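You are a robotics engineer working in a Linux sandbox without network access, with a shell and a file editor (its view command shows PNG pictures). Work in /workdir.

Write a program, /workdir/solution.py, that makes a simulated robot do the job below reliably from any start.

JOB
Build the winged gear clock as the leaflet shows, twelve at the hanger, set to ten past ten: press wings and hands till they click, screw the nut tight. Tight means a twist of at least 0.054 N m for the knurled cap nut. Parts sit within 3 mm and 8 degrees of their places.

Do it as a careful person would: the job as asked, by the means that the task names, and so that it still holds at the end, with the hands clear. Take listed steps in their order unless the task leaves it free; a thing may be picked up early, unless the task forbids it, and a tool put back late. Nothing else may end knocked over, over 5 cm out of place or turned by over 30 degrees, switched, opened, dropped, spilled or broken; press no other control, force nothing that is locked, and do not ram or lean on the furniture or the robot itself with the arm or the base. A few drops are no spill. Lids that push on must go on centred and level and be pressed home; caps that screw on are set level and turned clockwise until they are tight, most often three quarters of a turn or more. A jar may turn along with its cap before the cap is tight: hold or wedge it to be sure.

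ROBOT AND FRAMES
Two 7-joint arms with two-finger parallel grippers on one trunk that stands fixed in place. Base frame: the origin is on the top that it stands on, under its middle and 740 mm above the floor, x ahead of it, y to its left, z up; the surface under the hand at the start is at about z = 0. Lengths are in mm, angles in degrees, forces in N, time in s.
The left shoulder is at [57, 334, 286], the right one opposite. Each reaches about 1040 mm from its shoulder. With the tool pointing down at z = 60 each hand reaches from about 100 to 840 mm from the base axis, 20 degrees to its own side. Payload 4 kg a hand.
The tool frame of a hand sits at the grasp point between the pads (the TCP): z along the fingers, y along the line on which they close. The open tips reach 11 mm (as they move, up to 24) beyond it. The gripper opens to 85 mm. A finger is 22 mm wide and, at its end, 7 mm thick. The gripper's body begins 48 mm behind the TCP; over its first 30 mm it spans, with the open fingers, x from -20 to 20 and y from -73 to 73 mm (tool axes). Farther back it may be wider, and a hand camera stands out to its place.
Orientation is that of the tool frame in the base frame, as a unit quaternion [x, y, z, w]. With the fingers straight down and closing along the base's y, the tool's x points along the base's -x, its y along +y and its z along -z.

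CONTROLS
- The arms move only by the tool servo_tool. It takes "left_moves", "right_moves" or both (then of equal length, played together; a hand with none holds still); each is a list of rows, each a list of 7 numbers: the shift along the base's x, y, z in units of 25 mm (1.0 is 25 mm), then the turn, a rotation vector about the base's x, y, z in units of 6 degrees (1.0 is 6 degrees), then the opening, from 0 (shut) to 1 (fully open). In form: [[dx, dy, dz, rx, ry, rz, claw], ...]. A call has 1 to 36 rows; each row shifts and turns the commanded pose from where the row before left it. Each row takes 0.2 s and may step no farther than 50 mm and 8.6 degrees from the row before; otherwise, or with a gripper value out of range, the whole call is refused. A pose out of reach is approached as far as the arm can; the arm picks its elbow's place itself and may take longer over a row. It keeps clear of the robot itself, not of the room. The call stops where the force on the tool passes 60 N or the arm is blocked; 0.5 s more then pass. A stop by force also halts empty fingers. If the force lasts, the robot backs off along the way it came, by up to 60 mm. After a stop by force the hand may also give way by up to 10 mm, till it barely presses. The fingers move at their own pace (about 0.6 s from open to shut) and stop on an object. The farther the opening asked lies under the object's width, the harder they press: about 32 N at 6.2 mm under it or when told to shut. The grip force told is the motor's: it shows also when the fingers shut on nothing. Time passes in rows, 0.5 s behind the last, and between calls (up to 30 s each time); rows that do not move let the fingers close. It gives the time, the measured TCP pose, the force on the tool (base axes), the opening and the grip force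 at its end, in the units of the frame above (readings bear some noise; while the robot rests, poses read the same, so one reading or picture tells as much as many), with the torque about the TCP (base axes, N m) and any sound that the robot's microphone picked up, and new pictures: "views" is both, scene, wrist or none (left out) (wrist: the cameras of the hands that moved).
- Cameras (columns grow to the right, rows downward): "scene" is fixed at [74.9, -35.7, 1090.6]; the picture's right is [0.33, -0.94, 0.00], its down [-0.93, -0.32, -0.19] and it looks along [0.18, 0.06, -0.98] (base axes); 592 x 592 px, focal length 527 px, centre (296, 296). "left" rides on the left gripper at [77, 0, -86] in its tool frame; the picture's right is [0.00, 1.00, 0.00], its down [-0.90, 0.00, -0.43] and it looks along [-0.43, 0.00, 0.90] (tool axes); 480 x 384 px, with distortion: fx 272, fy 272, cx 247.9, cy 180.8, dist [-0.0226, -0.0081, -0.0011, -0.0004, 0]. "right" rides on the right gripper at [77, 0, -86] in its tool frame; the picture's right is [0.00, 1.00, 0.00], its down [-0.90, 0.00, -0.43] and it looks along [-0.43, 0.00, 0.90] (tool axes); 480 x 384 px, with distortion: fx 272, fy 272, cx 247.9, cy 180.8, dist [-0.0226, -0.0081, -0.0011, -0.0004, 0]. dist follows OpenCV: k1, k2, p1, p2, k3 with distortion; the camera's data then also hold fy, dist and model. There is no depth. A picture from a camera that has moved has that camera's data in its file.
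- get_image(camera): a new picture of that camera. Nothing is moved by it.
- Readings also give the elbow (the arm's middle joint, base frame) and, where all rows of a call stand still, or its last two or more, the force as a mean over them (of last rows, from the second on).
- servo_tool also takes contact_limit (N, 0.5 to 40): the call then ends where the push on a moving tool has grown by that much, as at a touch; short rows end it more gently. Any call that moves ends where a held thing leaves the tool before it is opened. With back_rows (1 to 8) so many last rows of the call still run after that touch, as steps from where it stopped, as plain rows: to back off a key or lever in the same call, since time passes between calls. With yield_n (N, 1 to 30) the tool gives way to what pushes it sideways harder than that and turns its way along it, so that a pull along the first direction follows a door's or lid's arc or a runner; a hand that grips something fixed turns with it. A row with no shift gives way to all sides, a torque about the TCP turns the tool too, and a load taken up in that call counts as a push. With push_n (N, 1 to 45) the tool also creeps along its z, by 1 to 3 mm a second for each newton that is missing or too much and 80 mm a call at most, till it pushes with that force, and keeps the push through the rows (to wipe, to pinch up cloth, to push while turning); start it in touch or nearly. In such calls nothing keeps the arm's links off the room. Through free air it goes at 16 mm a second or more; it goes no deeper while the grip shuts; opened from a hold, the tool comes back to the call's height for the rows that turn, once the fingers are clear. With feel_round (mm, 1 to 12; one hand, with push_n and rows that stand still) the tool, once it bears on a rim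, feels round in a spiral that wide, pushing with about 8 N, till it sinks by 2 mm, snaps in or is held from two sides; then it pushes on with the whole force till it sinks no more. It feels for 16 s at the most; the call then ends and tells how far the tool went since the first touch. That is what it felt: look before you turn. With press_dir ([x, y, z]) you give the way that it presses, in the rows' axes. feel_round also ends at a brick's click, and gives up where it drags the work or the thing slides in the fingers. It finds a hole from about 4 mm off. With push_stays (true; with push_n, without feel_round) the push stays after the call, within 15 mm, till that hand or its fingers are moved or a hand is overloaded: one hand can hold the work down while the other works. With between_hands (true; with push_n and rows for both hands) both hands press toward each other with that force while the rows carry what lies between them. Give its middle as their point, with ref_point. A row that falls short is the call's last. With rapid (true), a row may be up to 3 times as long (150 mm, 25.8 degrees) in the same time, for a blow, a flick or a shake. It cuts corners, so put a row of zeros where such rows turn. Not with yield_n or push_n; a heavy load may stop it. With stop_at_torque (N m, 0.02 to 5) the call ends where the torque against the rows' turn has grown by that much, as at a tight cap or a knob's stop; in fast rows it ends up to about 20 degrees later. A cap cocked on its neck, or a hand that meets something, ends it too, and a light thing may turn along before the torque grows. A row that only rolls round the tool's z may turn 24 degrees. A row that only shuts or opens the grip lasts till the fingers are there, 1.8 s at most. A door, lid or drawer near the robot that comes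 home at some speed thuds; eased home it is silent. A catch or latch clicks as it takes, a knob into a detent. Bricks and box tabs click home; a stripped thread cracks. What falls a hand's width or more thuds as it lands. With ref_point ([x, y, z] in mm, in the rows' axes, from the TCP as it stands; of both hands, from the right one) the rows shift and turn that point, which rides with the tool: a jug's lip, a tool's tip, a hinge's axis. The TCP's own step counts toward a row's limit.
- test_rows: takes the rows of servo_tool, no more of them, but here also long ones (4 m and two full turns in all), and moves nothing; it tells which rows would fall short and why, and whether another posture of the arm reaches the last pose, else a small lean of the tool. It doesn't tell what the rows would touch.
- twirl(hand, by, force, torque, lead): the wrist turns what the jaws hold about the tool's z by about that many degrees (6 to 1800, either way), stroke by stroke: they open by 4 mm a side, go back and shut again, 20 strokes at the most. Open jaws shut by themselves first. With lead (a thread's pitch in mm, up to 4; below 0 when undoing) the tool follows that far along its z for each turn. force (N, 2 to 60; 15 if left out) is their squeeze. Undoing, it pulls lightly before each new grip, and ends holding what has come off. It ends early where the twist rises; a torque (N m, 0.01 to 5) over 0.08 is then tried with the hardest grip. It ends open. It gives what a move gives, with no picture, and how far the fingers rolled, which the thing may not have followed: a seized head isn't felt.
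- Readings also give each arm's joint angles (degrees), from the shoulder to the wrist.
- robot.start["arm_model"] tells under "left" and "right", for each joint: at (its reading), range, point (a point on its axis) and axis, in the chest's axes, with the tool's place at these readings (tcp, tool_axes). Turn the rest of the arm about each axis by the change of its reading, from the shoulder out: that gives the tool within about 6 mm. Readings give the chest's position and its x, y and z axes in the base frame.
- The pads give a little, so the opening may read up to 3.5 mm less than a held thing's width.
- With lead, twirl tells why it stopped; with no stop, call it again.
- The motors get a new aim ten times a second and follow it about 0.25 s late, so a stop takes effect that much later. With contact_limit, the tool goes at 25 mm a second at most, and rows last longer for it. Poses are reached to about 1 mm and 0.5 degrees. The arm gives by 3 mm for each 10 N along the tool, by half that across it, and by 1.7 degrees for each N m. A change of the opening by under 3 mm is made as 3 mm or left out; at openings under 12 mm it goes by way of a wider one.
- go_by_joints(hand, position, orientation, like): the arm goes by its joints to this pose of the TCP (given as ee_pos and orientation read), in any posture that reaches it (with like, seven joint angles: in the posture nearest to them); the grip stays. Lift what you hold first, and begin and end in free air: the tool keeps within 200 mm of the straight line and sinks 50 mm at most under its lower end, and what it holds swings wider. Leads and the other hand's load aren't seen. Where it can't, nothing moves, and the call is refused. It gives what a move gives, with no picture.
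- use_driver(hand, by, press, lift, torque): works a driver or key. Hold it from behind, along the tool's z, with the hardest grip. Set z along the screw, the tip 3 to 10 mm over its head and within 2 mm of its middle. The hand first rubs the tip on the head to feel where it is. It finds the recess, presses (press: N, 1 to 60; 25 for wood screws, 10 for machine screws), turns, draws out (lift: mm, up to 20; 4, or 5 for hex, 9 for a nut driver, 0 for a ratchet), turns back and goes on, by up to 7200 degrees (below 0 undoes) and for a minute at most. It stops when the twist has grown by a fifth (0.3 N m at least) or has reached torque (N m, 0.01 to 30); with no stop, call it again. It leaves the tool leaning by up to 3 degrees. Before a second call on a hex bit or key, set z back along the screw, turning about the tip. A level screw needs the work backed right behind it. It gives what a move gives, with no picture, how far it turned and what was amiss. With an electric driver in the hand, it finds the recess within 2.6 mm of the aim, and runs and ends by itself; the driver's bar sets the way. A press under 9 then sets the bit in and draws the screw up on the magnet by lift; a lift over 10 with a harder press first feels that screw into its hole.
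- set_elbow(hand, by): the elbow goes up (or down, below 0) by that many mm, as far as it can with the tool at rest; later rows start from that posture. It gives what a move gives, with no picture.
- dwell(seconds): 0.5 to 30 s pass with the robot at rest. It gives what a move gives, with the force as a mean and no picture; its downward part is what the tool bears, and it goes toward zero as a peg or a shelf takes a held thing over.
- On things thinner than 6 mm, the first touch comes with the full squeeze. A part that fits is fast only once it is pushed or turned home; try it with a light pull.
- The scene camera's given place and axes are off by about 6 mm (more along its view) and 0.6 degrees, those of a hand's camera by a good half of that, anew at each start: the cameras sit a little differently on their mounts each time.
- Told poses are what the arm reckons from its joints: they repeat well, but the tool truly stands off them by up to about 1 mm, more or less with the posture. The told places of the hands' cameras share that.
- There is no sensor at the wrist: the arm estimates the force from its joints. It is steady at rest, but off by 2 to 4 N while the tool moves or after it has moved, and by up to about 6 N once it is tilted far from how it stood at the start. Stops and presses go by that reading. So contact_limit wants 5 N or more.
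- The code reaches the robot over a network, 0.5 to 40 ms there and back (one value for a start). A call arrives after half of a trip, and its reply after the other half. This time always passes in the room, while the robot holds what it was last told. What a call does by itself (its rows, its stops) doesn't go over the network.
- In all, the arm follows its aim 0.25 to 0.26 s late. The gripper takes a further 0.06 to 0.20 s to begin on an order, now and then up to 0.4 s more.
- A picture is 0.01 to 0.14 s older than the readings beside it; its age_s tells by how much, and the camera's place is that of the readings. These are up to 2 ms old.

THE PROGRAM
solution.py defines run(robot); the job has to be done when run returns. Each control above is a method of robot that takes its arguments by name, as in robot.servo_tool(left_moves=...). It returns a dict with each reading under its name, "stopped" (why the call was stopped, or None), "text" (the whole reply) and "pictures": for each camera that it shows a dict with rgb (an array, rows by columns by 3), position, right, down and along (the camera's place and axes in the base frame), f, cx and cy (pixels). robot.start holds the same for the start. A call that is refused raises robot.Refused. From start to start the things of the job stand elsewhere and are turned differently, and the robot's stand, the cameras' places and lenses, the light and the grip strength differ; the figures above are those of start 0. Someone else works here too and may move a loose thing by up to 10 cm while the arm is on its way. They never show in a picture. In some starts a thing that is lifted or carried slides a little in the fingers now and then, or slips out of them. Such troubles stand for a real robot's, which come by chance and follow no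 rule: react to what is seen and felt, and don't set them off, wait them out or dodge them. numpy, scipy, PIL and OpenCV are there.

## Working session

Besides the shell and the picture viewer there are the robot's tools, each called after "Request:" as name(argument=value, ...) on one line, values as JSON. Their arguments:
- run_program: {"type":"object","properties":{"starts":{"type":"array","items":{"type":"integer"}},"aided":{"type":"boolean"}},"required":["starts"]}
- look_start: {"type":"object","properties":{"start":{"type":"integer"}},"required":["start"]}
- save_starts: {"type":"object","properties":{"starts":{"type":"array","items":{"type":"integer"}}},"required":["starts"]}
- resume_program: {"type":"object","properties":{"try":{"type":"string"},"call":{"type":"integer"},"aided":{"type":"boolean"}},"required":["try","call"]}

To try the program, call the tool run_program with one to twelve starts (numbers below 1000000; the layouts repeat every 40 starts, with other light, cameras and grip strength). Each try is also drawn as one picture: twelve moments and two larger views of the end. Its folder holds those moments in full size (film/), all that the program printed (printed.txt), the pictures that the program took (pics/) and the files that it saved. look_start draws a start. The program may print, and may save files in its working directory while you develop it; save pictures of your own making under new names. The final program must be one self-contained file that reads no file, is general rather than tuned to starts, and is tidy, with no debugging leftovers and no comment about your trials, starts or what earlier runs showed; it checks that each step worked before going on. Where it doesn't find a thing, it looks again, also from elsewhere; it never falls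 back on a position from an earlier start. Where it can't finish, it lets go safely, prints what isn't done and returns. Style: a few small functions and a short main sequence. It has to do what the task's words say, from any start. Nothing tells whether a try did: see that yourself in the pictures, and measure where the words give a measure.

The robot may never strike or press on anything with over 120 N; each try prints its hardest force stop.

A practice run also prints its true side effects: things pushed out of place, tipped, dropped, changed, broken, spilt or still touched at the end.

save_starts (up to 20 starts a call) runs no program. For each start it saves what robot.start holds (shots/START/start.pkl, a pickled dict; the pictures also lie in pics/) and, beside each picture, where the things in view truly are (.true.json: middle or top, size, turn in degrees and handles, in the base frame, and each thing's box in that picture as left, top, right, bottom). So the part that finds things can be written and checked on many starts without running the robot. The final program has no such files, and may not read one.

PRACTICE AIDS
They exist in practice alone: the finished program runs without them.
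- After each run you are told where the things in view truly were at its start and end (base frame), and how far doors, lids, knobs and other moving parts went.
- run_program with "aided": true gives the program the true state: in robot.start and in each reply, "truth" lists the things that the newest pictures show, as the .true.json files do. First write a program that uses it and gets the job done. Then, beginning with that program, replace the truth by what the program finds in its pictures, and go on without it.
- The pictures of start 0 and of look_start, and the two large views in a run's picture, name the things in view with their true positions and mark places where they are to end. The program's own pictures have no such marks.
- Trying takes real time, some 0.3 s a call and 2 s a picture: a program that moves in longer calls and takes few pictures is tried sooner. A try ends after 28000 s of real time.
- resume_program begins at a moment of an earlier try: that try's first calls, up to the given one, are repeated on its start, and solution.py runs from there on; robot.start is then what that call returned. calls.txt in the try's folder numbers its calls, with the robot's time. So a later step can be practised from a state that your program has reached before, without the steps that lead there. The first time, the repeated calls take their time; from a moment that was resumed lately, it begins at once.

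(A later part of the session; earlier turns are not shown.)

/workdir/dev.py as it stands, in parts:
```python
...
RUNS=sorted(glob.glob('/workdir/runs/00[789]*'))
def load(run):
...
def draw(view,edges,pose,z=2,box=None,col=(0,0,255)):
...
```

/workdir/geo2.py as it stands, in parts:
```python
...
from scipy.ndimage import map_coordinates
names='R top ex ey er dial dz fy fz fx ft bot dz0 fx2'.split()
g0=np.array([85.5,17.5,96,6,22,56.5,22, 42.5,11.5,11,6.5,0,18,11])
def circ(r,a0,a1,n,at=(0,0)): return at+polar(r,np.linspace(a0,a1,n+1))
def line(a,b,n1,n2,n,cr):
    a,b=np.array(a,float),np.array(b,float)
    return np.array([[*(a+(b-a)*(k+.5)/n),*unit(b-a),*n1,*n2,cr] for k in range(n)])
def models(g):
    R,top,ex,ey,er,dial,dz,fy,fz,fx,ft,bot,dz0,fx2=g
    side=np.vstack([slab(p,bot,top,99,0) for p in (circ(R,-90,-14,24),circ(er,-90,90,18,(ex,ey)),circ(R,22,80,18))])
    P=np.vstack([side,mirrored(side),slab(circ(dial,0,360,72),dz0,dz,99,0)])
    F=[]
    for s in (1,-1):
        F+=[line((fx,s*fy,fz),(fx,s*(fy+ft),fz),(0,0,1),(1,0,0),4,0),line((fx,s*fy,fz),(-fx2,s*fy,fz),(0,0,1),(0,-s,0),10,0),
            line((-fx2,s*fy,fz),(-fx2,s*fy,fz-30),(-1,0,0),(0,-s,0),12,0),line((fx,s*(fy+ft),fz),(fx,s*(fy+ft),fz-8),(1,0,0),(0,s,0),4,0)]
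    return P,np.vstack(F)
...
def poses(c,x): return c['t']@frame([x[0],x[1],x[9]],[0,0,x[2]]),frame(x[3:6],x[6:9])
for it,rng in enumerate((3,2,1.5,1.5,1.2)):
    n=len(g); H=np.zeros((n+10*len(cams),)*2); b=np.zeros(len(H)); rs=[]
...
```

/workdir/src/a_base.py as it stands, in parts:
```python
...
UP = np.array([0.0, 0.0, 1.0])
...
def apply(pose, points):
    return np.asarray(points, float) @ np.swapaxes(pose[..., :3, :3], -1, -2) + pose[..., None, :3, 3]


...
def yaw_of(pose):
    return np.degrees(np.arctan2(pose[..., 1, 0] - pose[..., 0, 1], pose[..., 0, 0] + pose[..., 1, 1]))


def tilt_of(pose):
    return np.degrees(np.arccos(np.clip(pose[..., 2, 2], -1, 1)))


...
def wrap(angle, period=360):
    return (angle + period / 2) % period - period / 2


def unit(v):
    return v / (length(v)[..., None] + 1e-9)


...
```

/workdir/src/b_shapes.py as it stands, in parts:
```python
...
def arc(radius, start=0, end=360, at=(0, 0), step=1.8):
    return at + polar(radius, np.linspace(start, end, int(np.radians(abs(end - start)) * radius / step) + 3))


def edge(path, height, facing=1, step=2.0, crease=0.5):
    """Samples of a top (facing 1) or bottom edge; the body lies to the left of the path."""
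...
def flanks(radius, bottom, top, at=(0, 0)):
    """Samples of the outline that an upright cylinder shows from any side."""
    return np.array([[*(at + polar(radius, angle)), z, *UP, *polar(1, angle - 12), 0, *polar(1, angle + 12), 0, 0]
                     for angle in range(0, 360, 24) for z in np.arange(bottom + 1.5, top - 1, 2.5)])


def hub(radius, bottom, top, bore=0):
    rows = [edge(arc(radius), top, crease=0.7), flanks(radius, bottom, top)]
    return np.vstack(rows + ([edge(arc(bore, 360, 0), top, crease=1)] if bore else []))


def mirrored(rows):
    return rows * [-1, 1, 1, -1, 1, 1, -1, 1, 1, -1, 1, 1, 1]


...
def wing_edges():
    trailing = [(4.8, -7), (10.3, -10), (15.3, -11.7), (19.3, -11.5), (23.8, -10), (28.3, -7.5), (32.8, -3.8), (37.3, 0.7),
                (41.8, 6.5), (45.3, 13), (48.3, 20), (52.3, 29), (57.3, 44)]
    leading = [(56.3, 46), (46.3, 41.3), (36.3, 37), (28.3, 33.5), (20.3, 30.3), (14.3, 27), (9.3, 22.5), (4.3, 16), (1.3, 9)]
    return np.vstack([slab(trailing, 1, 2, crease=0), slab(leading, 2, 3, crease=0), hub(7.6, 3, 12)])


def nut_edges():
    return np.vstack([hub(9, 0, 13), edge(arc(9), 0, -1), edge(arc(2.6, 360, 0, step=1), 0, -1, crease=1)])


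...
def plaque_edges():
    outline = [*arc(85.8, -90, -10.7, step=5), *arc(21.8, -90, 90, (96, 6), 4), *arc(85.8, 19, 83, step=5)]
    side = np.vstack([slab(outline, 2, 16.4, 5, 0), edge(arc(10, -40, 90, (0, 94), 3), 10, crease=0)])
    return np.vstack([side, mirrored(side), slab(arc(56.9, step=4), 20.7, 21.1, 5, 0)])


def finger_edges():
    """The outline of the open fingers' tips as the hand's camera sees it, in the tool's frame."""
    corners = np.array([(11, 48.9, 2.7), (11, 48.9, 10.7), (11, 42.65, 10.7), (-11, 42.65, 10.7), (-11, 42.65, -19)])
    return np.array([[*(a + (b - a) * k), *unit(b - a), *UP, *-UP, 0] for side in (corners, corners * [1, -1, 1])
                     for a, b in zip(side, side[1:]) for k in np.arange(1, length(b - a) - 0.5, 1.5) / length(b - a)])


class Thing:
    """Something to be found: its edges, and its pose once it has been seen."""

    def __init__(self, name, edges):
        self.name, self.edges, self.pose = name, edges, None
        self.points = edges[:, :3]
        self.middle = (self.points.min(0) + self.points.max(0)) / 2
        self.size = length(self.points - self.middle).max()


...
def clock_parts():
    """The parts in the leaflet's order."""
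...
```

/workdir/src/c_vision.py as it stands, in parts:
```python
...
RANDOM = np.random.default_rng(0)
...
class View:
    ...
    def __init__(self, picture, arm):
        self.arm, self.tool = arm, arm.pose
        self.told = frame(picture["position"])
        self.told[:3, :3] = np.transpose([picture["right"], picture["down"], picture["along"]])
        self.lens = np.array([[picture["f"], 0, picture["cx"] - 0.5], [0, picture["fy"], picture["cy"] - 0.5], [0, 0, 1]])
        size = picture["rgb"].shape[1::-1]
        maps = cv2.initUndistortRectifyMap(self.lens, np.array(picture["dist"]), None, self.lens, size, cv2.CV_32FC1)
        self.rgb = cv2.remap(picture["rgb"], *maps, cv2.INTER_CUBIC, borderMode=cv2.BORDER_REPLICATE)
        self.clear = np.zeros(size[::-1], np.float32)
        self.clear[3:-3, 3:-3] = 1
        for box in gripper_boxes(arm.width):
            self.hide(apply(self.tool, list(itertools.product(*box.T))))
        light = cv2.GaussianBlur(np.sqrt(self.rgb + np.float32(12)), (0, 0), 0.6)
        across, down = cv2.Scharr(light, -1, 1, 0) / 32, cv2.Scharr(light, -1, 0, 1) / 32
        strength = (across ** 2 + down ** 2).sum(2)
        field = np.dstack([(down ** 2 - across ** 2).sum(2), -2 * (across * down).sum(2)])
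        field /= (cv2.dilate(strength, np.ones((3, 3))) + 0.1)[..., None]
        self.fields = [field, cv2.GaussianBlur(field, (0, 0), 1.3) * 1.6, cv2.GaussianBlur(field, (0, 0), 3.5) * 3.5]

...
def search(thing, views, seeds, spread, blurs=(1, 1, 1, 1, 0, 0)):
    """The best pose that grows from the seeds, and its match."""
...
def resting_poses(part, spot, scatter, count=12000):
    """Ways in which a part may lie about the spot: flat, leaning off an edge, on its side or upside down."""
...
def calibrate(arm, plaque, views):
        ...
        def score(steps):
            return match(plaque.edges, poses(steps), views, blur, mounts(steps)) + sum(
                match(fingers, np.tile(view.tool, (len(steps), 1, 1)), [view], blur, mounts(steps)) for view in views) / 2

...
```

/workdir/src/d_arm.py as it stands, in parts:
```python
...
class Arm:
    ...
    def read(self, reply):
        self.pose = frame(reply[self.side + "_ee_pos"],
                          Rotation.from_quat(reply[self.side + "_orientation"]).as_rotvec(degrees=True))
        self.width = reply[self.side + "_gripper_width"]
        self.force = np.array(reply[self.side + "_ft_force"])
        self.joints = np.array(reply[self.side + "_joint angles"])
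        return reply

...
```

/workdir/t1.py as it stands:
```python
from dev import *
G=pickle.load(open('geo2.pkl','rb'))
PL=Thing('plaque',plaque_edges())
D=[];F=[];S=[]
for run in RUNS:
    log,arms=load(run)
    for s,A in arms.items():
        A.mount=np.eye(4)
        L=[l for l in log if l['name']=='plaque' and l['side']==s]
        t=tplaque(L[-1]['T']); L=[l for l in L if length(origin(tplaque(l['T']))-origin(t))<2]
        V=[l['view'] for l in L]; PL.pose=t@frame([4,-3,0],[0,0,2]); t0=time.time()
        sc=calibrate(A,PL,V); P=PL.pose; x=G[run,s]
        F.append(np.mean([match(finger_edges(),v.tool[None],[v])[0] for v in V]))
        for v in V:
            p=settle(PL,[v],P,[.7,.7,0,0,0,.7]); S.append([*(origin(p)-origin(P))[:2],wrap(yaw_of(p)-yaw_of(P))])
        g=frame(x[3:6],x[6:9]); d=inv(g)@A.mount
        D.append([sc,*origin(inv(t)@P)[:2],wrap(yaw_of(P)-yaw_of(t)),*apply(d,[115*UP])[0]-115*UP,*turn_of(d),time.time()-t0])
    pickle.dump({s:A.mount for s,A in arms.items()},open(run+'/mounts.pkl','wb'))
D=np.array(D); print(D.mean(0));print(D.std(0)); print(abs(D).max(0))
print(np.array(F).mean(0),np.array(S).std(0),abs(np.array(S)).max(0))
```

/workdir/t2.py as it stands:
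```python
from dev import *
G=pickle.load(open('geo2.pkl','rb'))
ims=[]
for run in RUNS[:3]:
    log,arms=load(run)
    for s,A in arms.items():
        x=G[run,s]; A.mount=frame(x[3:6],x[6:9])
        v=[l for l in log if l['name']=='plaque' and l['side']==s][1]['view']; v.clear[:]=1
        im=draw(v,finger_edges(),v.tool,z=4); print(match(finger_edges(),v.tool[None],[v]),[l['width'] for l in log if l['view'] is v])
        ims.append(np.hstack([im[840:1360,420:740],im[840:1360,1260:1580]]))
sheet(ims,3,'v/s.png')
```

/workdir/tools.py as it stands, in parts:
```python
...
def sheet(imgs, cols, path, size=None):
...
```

View /workdir/v/s.png

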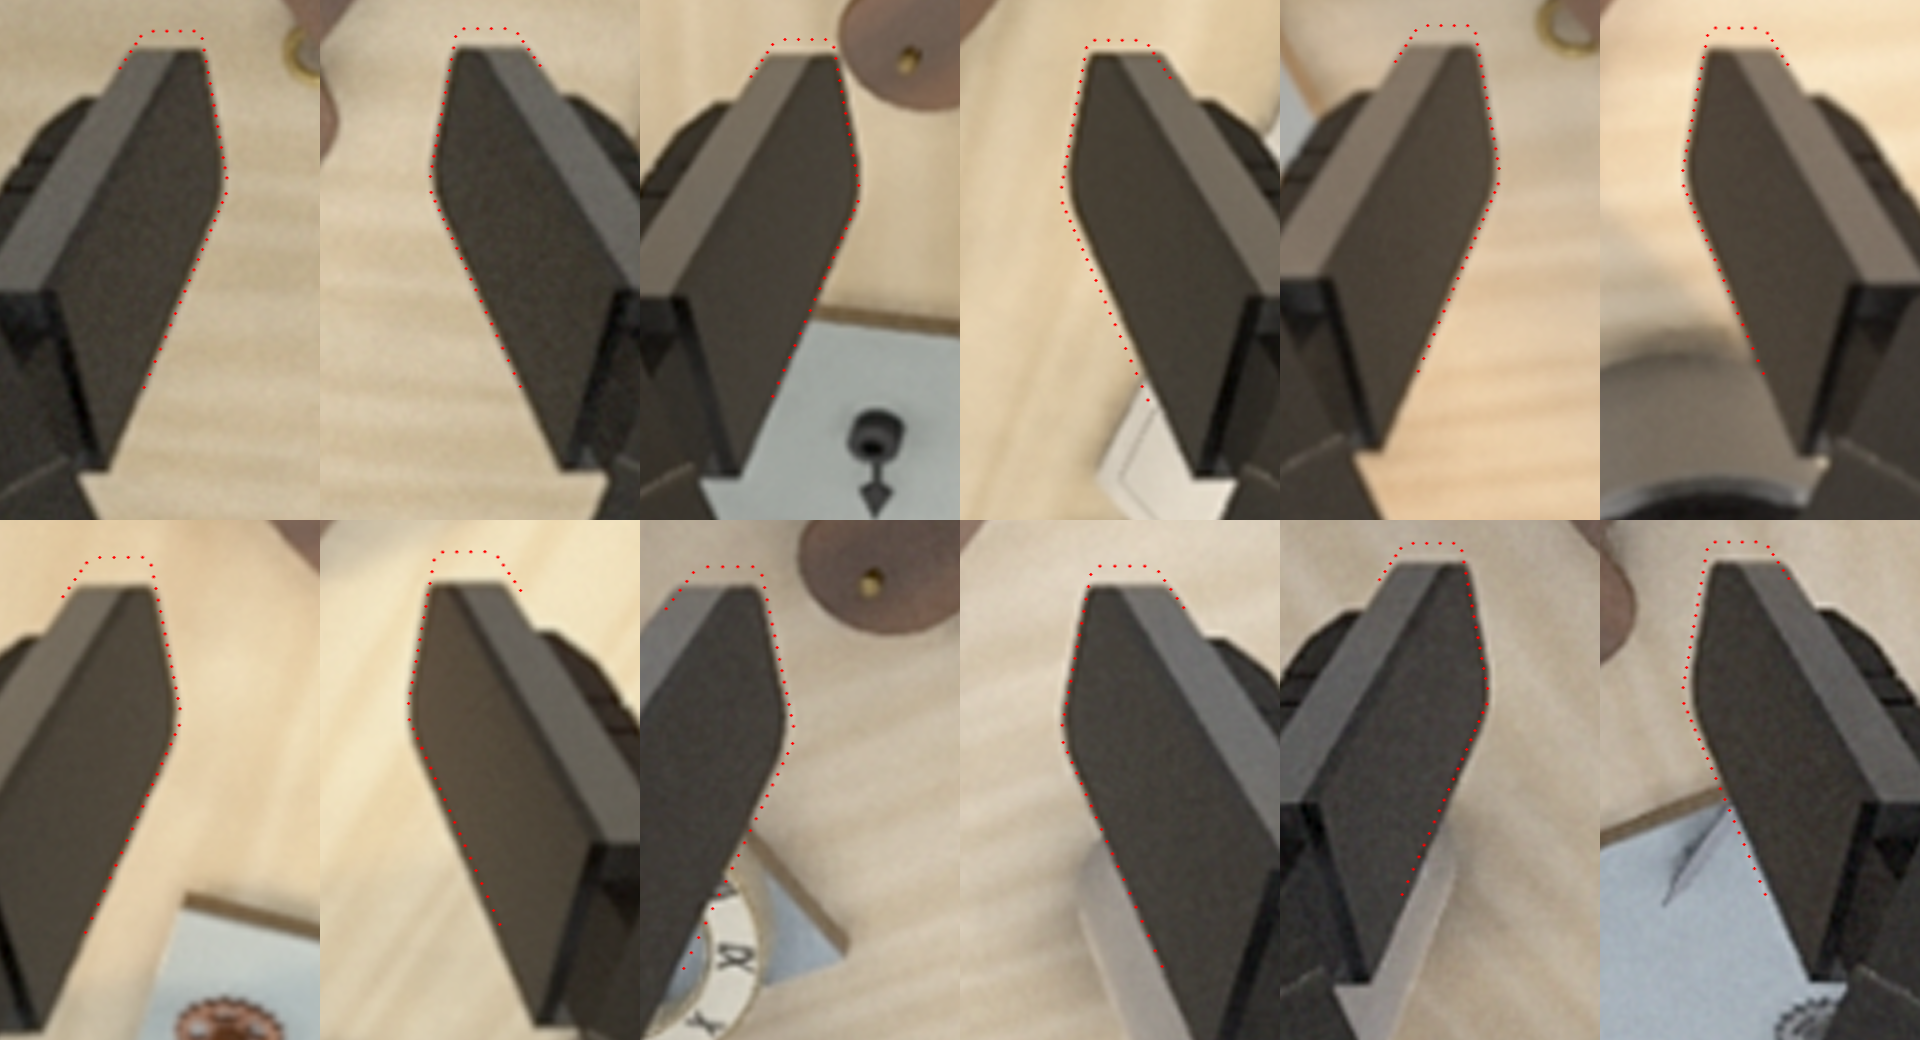

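```bash
cd /workdir; python - <<'E'
s=open('geo2.py').read()
s=s.replace("42.5,11.5,11,6.5,0,18,11])","42.6,7.7,11,6.3,2,20.7,11,9])").replace("85.5,17.5,96,6,22,56.5,22","85.8,16.4,96,6,21.8,56.9,21.1").replace("dz0 fx2'","dz0 fx2 fz2'").replace("dz0,fx2=g","dz0,fx2,fz2=g")
s=s.replace("line((fx,s*fy,fz),(-fx2,s*fy,fz),","line((fx,s*fy,fz),(-fx2+3,s*fy,fz2),").replace("(-fx2,s*fy,fz),(-fx2,s*fy,fz-30)","(-fx2,s*fy,fz-3),(-fx2,s*fy,fz-28)").replace("(0,0,1),(1,0,0),4,0)","(0,0,1),(1,0,0),16,0)")
s=s.replace("fz-8),(1,0,0),(0,s,0),4,0","fz-8),(1,0,0),(0,s,0),6,0").replace("(3,2,1.5,1.5,1.2)","(4,3,2,1.5,1.5,1.2)")
open('geo2.py','w').write(s)
E
python geo2.py | sed -n '4,6p;$p'
```

```text
0.2 {'R': 85.87, 'top': 16.35, 'ex': 96.01, 'ey': 6.02, 'er': 21.85, 'dial': 56.96, 'dz': 21.05, 'fy': 42.65, 'fz': 7.05, 'fx': 11.0, 'ft': 6.29, 'bot': 2.09, 'dz0': 20.72, 'fx2': 11.0, 'fz2': 11.23}
0.2 {'R': 85.87, 'top': 16.33, 'ex': 96.0, 'ey': 6.02, 'er': 21.85, 'dial': 56.96, 'dz': 21.04, 'fy': 42.65, 'fz': 7.06, 'fx': 11.0, 'ft': 6.28, 'bot': 2.05, 'dz0': 20.69, 'fx2': 11.0, 'fz2': 11.37}
0.2 {'R': 85.86, 'top': 16.28, 'ex': 95.99, 'ey': 6.02, 'er': 21.85, 'dial': 56.95, 'dz': 21.0, 'fy': 42.64, 'fz': 7.1, 'fx': 11.0, 'ft': 6.27, 'bot': 1.99, 'dz0': 20.63, 'fx2': 11.0, 'fz2': 11.48}
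[ 0.    0.16  0.07 -0.15 -0.4  -2.04  0.01 -0.08  0.04 -0.  ] [0.83 0.74 0.28 1.84 2.28 3.73 0.24 0.25 0.22 0.39]
```

```bash
cd /workdir; python - <<'E'
s=open('src/b_shapes.py').read()
a=s.index("    corners = np.array([(11, 48.9"); b=s.index("class Thing")
s=s[:a]+'''    lines = np.array([[(11, 48.9, -1), (11, 48.9, 6)], [(11, 48, 7.1), (11, 43.5, 7.1)],
                      [(10, 42.65, 7.3), (-7, 42.65, 11.2)], [(-11, 42.65, 4), (-11, 42.65, -20)]])
    rows = np.array([[*at, *unit(b - a), *UP, *-UP, 0] for a, b in lines for at in np.linspace(a, b, 10)])
    return np.vstack([rows, mirrored(rows, 1)])


'''+s[b:]
s=s.replace('''def mirrored(rows):
    return rows * [-1, 1, 1, -1, 1, 1, -1, 1, 1, -1, 1, 1, 1]''','''def mirrored(rows, axis=0):
    return rows * np.r_[np.tile(1 - 2 * np.eye(3)[axis], 4), 1]''')
s=s.replace("85.8,","85.85,").replace("21.8,","21.85,").replace("2, 16.4, 5","2, 16.3, 5").replace("arc(56.9, step=4), 20.7, 21.1","arc(56.95, step=4), 20.6, 21")
open('src/b_shapes.py','w').write(s)
E
sed -i 's|for view in views) / 2|for view in views) / 6|' src/c_vision.py; python t1.py
cat > t3.py <<'E'
from dev import *
NAME={'brass gear':'large brass gear','black gear':'small black gear','cap nut':'knurled cap nut'}
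OFF={'left wing':(26.3,-16),'right wing':(-26.3,-16),'hour hand':(0,-18.5),'minute hand':(0,-29.5)}
parts=[p for p in clock_parts() if p.colour and any(k in p.name for k in sys.argv[1].split(','))]
ims=[]
for run in RUNS:
    log,arms=load(run)
    for p in parts:
        n=NAME.get(p.name,p.name); L=[l for l in log if l['name']==n]
        if len(L)<2: continue
        t=L[-1]['T'][n]; V=[l['view'] for l in L]; t0=time.time()
        c=np.array(t['centre'])
        P,sc=search(p,V,resting_poses(p,c+RANDOM.normal(size=3)*3,4),np.full(6,1.5))
        o=OFF.get(p.name,(0,0)); e=apply(P,[[-o[0],-o[1],p.hub[2]/2]])[0]-c
        print(run[-7:],p.name,round(sc,2),e.round(1),'tilt',t['tilt'],round(tilt_of(P)),'yaw',round(wrap(yaw_of(P)-t['yaw'],360/p.symmetry),1),round(time.time()-t0,1))
        ims+=[draw(v,p.edges,P,z=240/(2*(p.size*1.6+6)),box=p.size*1.6+6) for v in V]
sheet([cv2.resize(i,(240,240)) for i in ims[:48]],8,'v/s.png')
E
python t3.py nut,steel
```

```text
[ 0.72 -0.02  0.16  0.12 -0.04  0.06 -0.15  0.01  0.02 -0.06  0.68]
[0.02 0.84 0.71 0.33 0.46 0.49 0.37 0.17 0.19 0.23 0.01]
[0.75 2.5  1.44 0.8  1.18 1.1  1.06 0.4  0.46 0.82 0.72]
0.362235 [0.1  0.1  0.08] [0.35 0.26 0.23]
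_start7 steel gear 0.31 [0.7 0.4 1.4] tilt 0 1 yaw -0.1 0.2
_start7 minute hand 0.62 [0.3 0.5 0.1] tilt 0 0 yaw 0.1 0.2
_start7 cap nut 0.48 [ 0.6  0.6 -0.8] tilt 0 4 yaw -1.7 0.1
_start0 steel gear 0.36 [-0.1 -0.6  0.8] tilt 0 1 yaw 0.2 0.2
_start0 minute hand 0.59 [ 0.   0.5 -1.5] tilt 90 90 yaw 86.9 0.2
_start0 cap nut 0.49 [-0.1 -0.5 -1.7] tilt 0 3 yaw 2.8 0.1
start17 steel gear 0.43 [-0.3 -0.1 -0.1] tilt 0 1 yaw -0.3 0.2
start17 minute hand 0.59 [ 0.3  0.1 -1.4] tilt 27 25 yaw -3.0 0.2
start17 cap nut 0.5 [ 1.   0.3 -0.8] tilt 0 3 yaw -7.4 0.1
_start2 steel gear 0.36 [-1.  -0.3  0.3] tilt 0 1 yaw -0.5 0.2
_start2 minute hand 0.59 [-1.4  0.1 -0.8] tilt 0 2 yaw -0.4 0.2
_start2 cap nut 0.4 [-0.  -0.2 -1.9] tilt 0 2 yaw 4.0 0.1
_start5 steel gear 0.41 [-0.6  1.   0.3] tilt 0 1 yaw 0.4 0.2
_start5 minute hand 0.57 [-0.3  0.2 -1.4] tilt 0 2 yaw 0.2 0.2
_start5 cap nut 0.36 [-0.8 -0.2 -0.7] tilt 90 95 yaw 12.7 0.1
start13 steel gear 0.3 [-1.3 -0.3  1.3] tilt 0 3 yaw -0.1 0.2
start13 minute hand 0.55 [-1.6  0.4  0.4] tilt 0 1 yaw -0.5 0.2
start13 cap nut 0.43 [-2.3 -0.1 -0.8] tilt 0 6 yaw -11.6 0.1
start18 steel gear 0.35 [-0.4 -1.5  0.4] tilt 0 0 yaw -0.2 0.2
start18 minute hand 0.61 [-0.1 -1.   1.1] tilt 0 1 yaw -0.1 0.2
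start18 cap nut 0.31 [-0.3  0.4 -2.4] tilt 90 67 yaw -0.7 0.1
start22 steel gear 0.4 [-1.1  1.6  0.5] tilt 0 2 yaw 0.4 0.2
start22 minute hand 0.56 [-0.6  2.1 -0.2] tilt 0 2 yaw -0.4 0.2
start22 cap nut 0.46 [-1.4  1.4 -0.7] tilt 0 7 yaw -6.1 0.1
start26 steel gear 0.38 [-0.5 -0.4 -0.1] tilt 0 0 yaw -0.6 0.2
start26 minute hand 0.61 [ 0.1 -0.6 -0.6] tilt 0 2 yaw -0.3 0.2
start26 cap nut 0.48 [-0.2 -1.6 -2.4] tilt 0 3 yaw 10.9 0.1
start37 steel gear 0.36 [ 0.5 -1.5 -0.4] tilt 0 1 yaw 0.1 0.2
start37 minute hand 0.61 [ 0.7 -1.3 -0.8] tilt 0 0 yaw 0.3 0.2
start37 cap nut 0.34 [ 2.1 -4.1 -8.1] tilt 86 22 yaw -8.2 0.1
start38 steel gear 0.39 [-0.8 -0.3  0.2] tilt 0 1 yaw 0.9 0.2
start38 minute hand 0.56 [-0.8 -0.1 -0.5] tilt 3 3 yaw 1.1 0.2
start38 cap nut 0.5 [-1.  -0.2 -1.2] tilt 0 2 yaw -14.2 0.1
```

View /workdir/v/s.png

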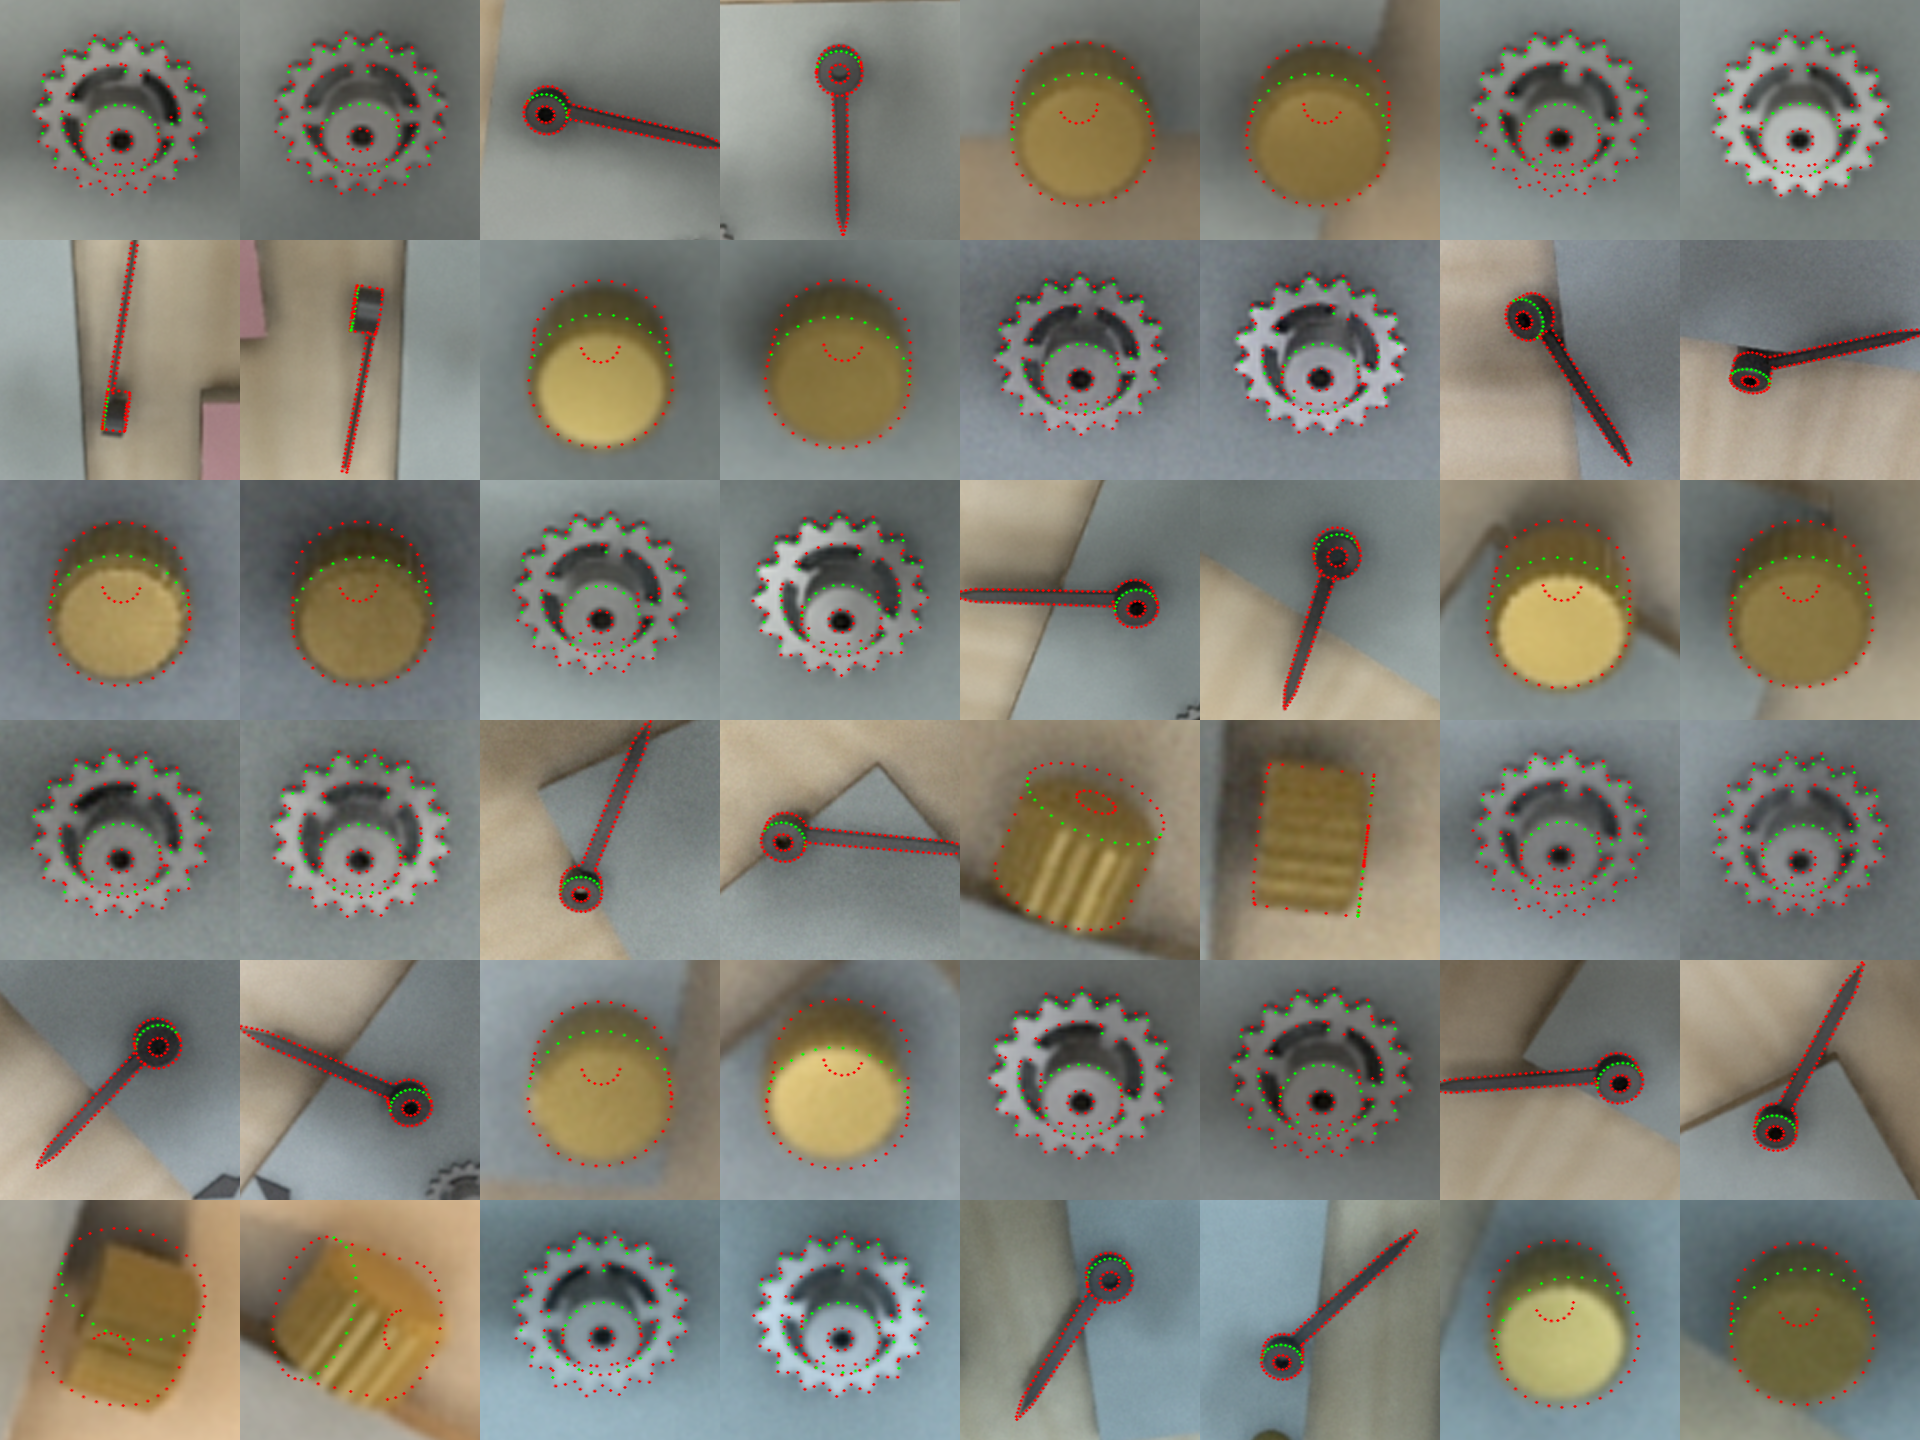

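```bash
cd /workdir; python - <<'E'
s=open('src/b_shapes.py').read()
s=s.replace('''def hub(radius, bottom, top, bore=0):
    rows = [edge(arc(radius), top, crease=0.7), flanks(radius, bottom, top)]
    return np.vstack(rows + ([edge(arc(bore, 360, 0), top, crease=1)] if bore else []))''','''def mark(path, height, facing=1, step=2.0):
    """Samples of a line that shows whenever its face does."""
    return edge(path, height, facing, step) * np.r_[np.ones(9), np.zeros(4)]


def hub(radius, bottom, top, bore):
    return np.vstack([edge(arc(radius), top, crease=0.7), flanks(radius, bottom, top), mark(arc(bore, step=1.2), top)])''')
s=s.replace("return np.vstack([hub(9, 0, 13), edge(arc(9), 0, -1), edge(arc(2.6, 360, 0, step=1), 0, -1, crease=1)])",
"""return np.vstack([edge(arc(8.8), 11.6, crease=0), mark(arc(7.6), 13), flanks(8.8, 0, 12), edge(arc(8.8), 0, -1),
                      mark(arc(2.6, step=0.8), 0, -1)])""")
s=s.replace("hub(7.6, 3, 12)","edge(arc(7.6), 12), flanks(7.6, 3, 12)")
open('src/b_shapes.py','w').write(s)
s=open('src/c_vision.py').read()
s=s.replace("        across, down = cv2.Scharr","        light += 1.5 * cv2.GaussianBlur(light - light.mean(2, keepdims=True), (0, 0), 0.6)\n        across, down = cv2.Scharr")
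open('src/c_vision.py','w').write(s)
E
python t3.py 'cap,left wing' | cut -c1-70; cp v/s.png v/s1.png; sed -i 's/x=G\[run,s\]; A.mount=.*/pass/; s/RUNS\[:3\]/RUNS[3:6]/' t2.py; python t2.py
```

```text
_start7 left wing 0.4 [ 1.4 -1.3  1.6] tilt 17 15 yaw 2.3 0.2
_start7 cap nut 0.61 [0.7 0.8 0.4] tilt 0 1 yaw 10.8 0.2
_start0 left wing 0.43 [-0.7  0.1 -1.8] tilt 12 11 yaw 0.5 0.2
_start0 cap nut 0.68 [ 0.1 -0.4  0.2] tilt 0 1 yaw 8.7 0.2
start17 left wing 0.43 [-0.2 -0.4 -0.4] tilt 9 8 yaw 0.5 0.2
start17 cap nut 0.67 [1.  0.1 0.4] tilt 0 1 yaw -11.5 0.2
_start2 left wing 0.46 [-0.5  0.1 -1.4] tilt 8 7 yaw 0.7 0.2
_start2 cap nut 0.65 [-0.  -0.1 -0.2] tilt 0 0 yaw 12.3 0.1
_start5 left wing 0.36 [ 0.1 -0.1 -0.1] tilt 0 3 yaw 1.3 0.2
_start5 cap nut 0.52 [-0.4  0.   0.1] tilt 90 90 yaw -3.0 0.2
start13 left wing 0.37 [-2.4  0.4 -0.6] tilt 0 2 yaw -0.7 0.2
start13 cap nut 0.64 [-1.8 -0.1 -0.3] tilt 0 3 yaw 12.2 0.1
start18 left wing 0.39 [-0.6  1.1 -2. ] tilt 0 2 yaw 1.8 0.2
start18 cap nut 0.45 [-0.1 -1.7  2.4] tilt 90 86 yaw 2.6 0.2
start22 left wing 0.37 [-2.2 -0.1 -0.6] tilt 8 7 yaw -0.1 0.2
start22 cap nut 0.68 [-1.1  1.5 -0.3] tilt 0 2 yaw 14.4 0.2
start26 left wing 0.36 [0.  0.8 0.3] tilt 20 21 yaw 0.6 0.2
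start26 cap nut 0.69 [-0.  -1.8 -1.1] tilt 0 1 yaw -9.9 0.1
start37 left wing 0.38 [ 0.1 -0.  -0.8] tilt 0 6 yaw 1.1 0.2
start37 cap nut 0.36 [-0.6 -2.9 -3. ] tilt 86 9 yaw 14.1 0.2
start38 left wing 0.34 [ 0.2 -1.1 -1.6] tilt 0 2 yaw 1.4 0.2
start38 cap nut 0.69 [-0.9 -0.3 -0.2] tilt 0 0 yaw -4.3 0.1
[0.57] [85.2]
[0.3] [85.2]
[0.47] [85.1]
[0.2] [85.1]
[0.28] [85.3]
[0.2] [85.3]
```

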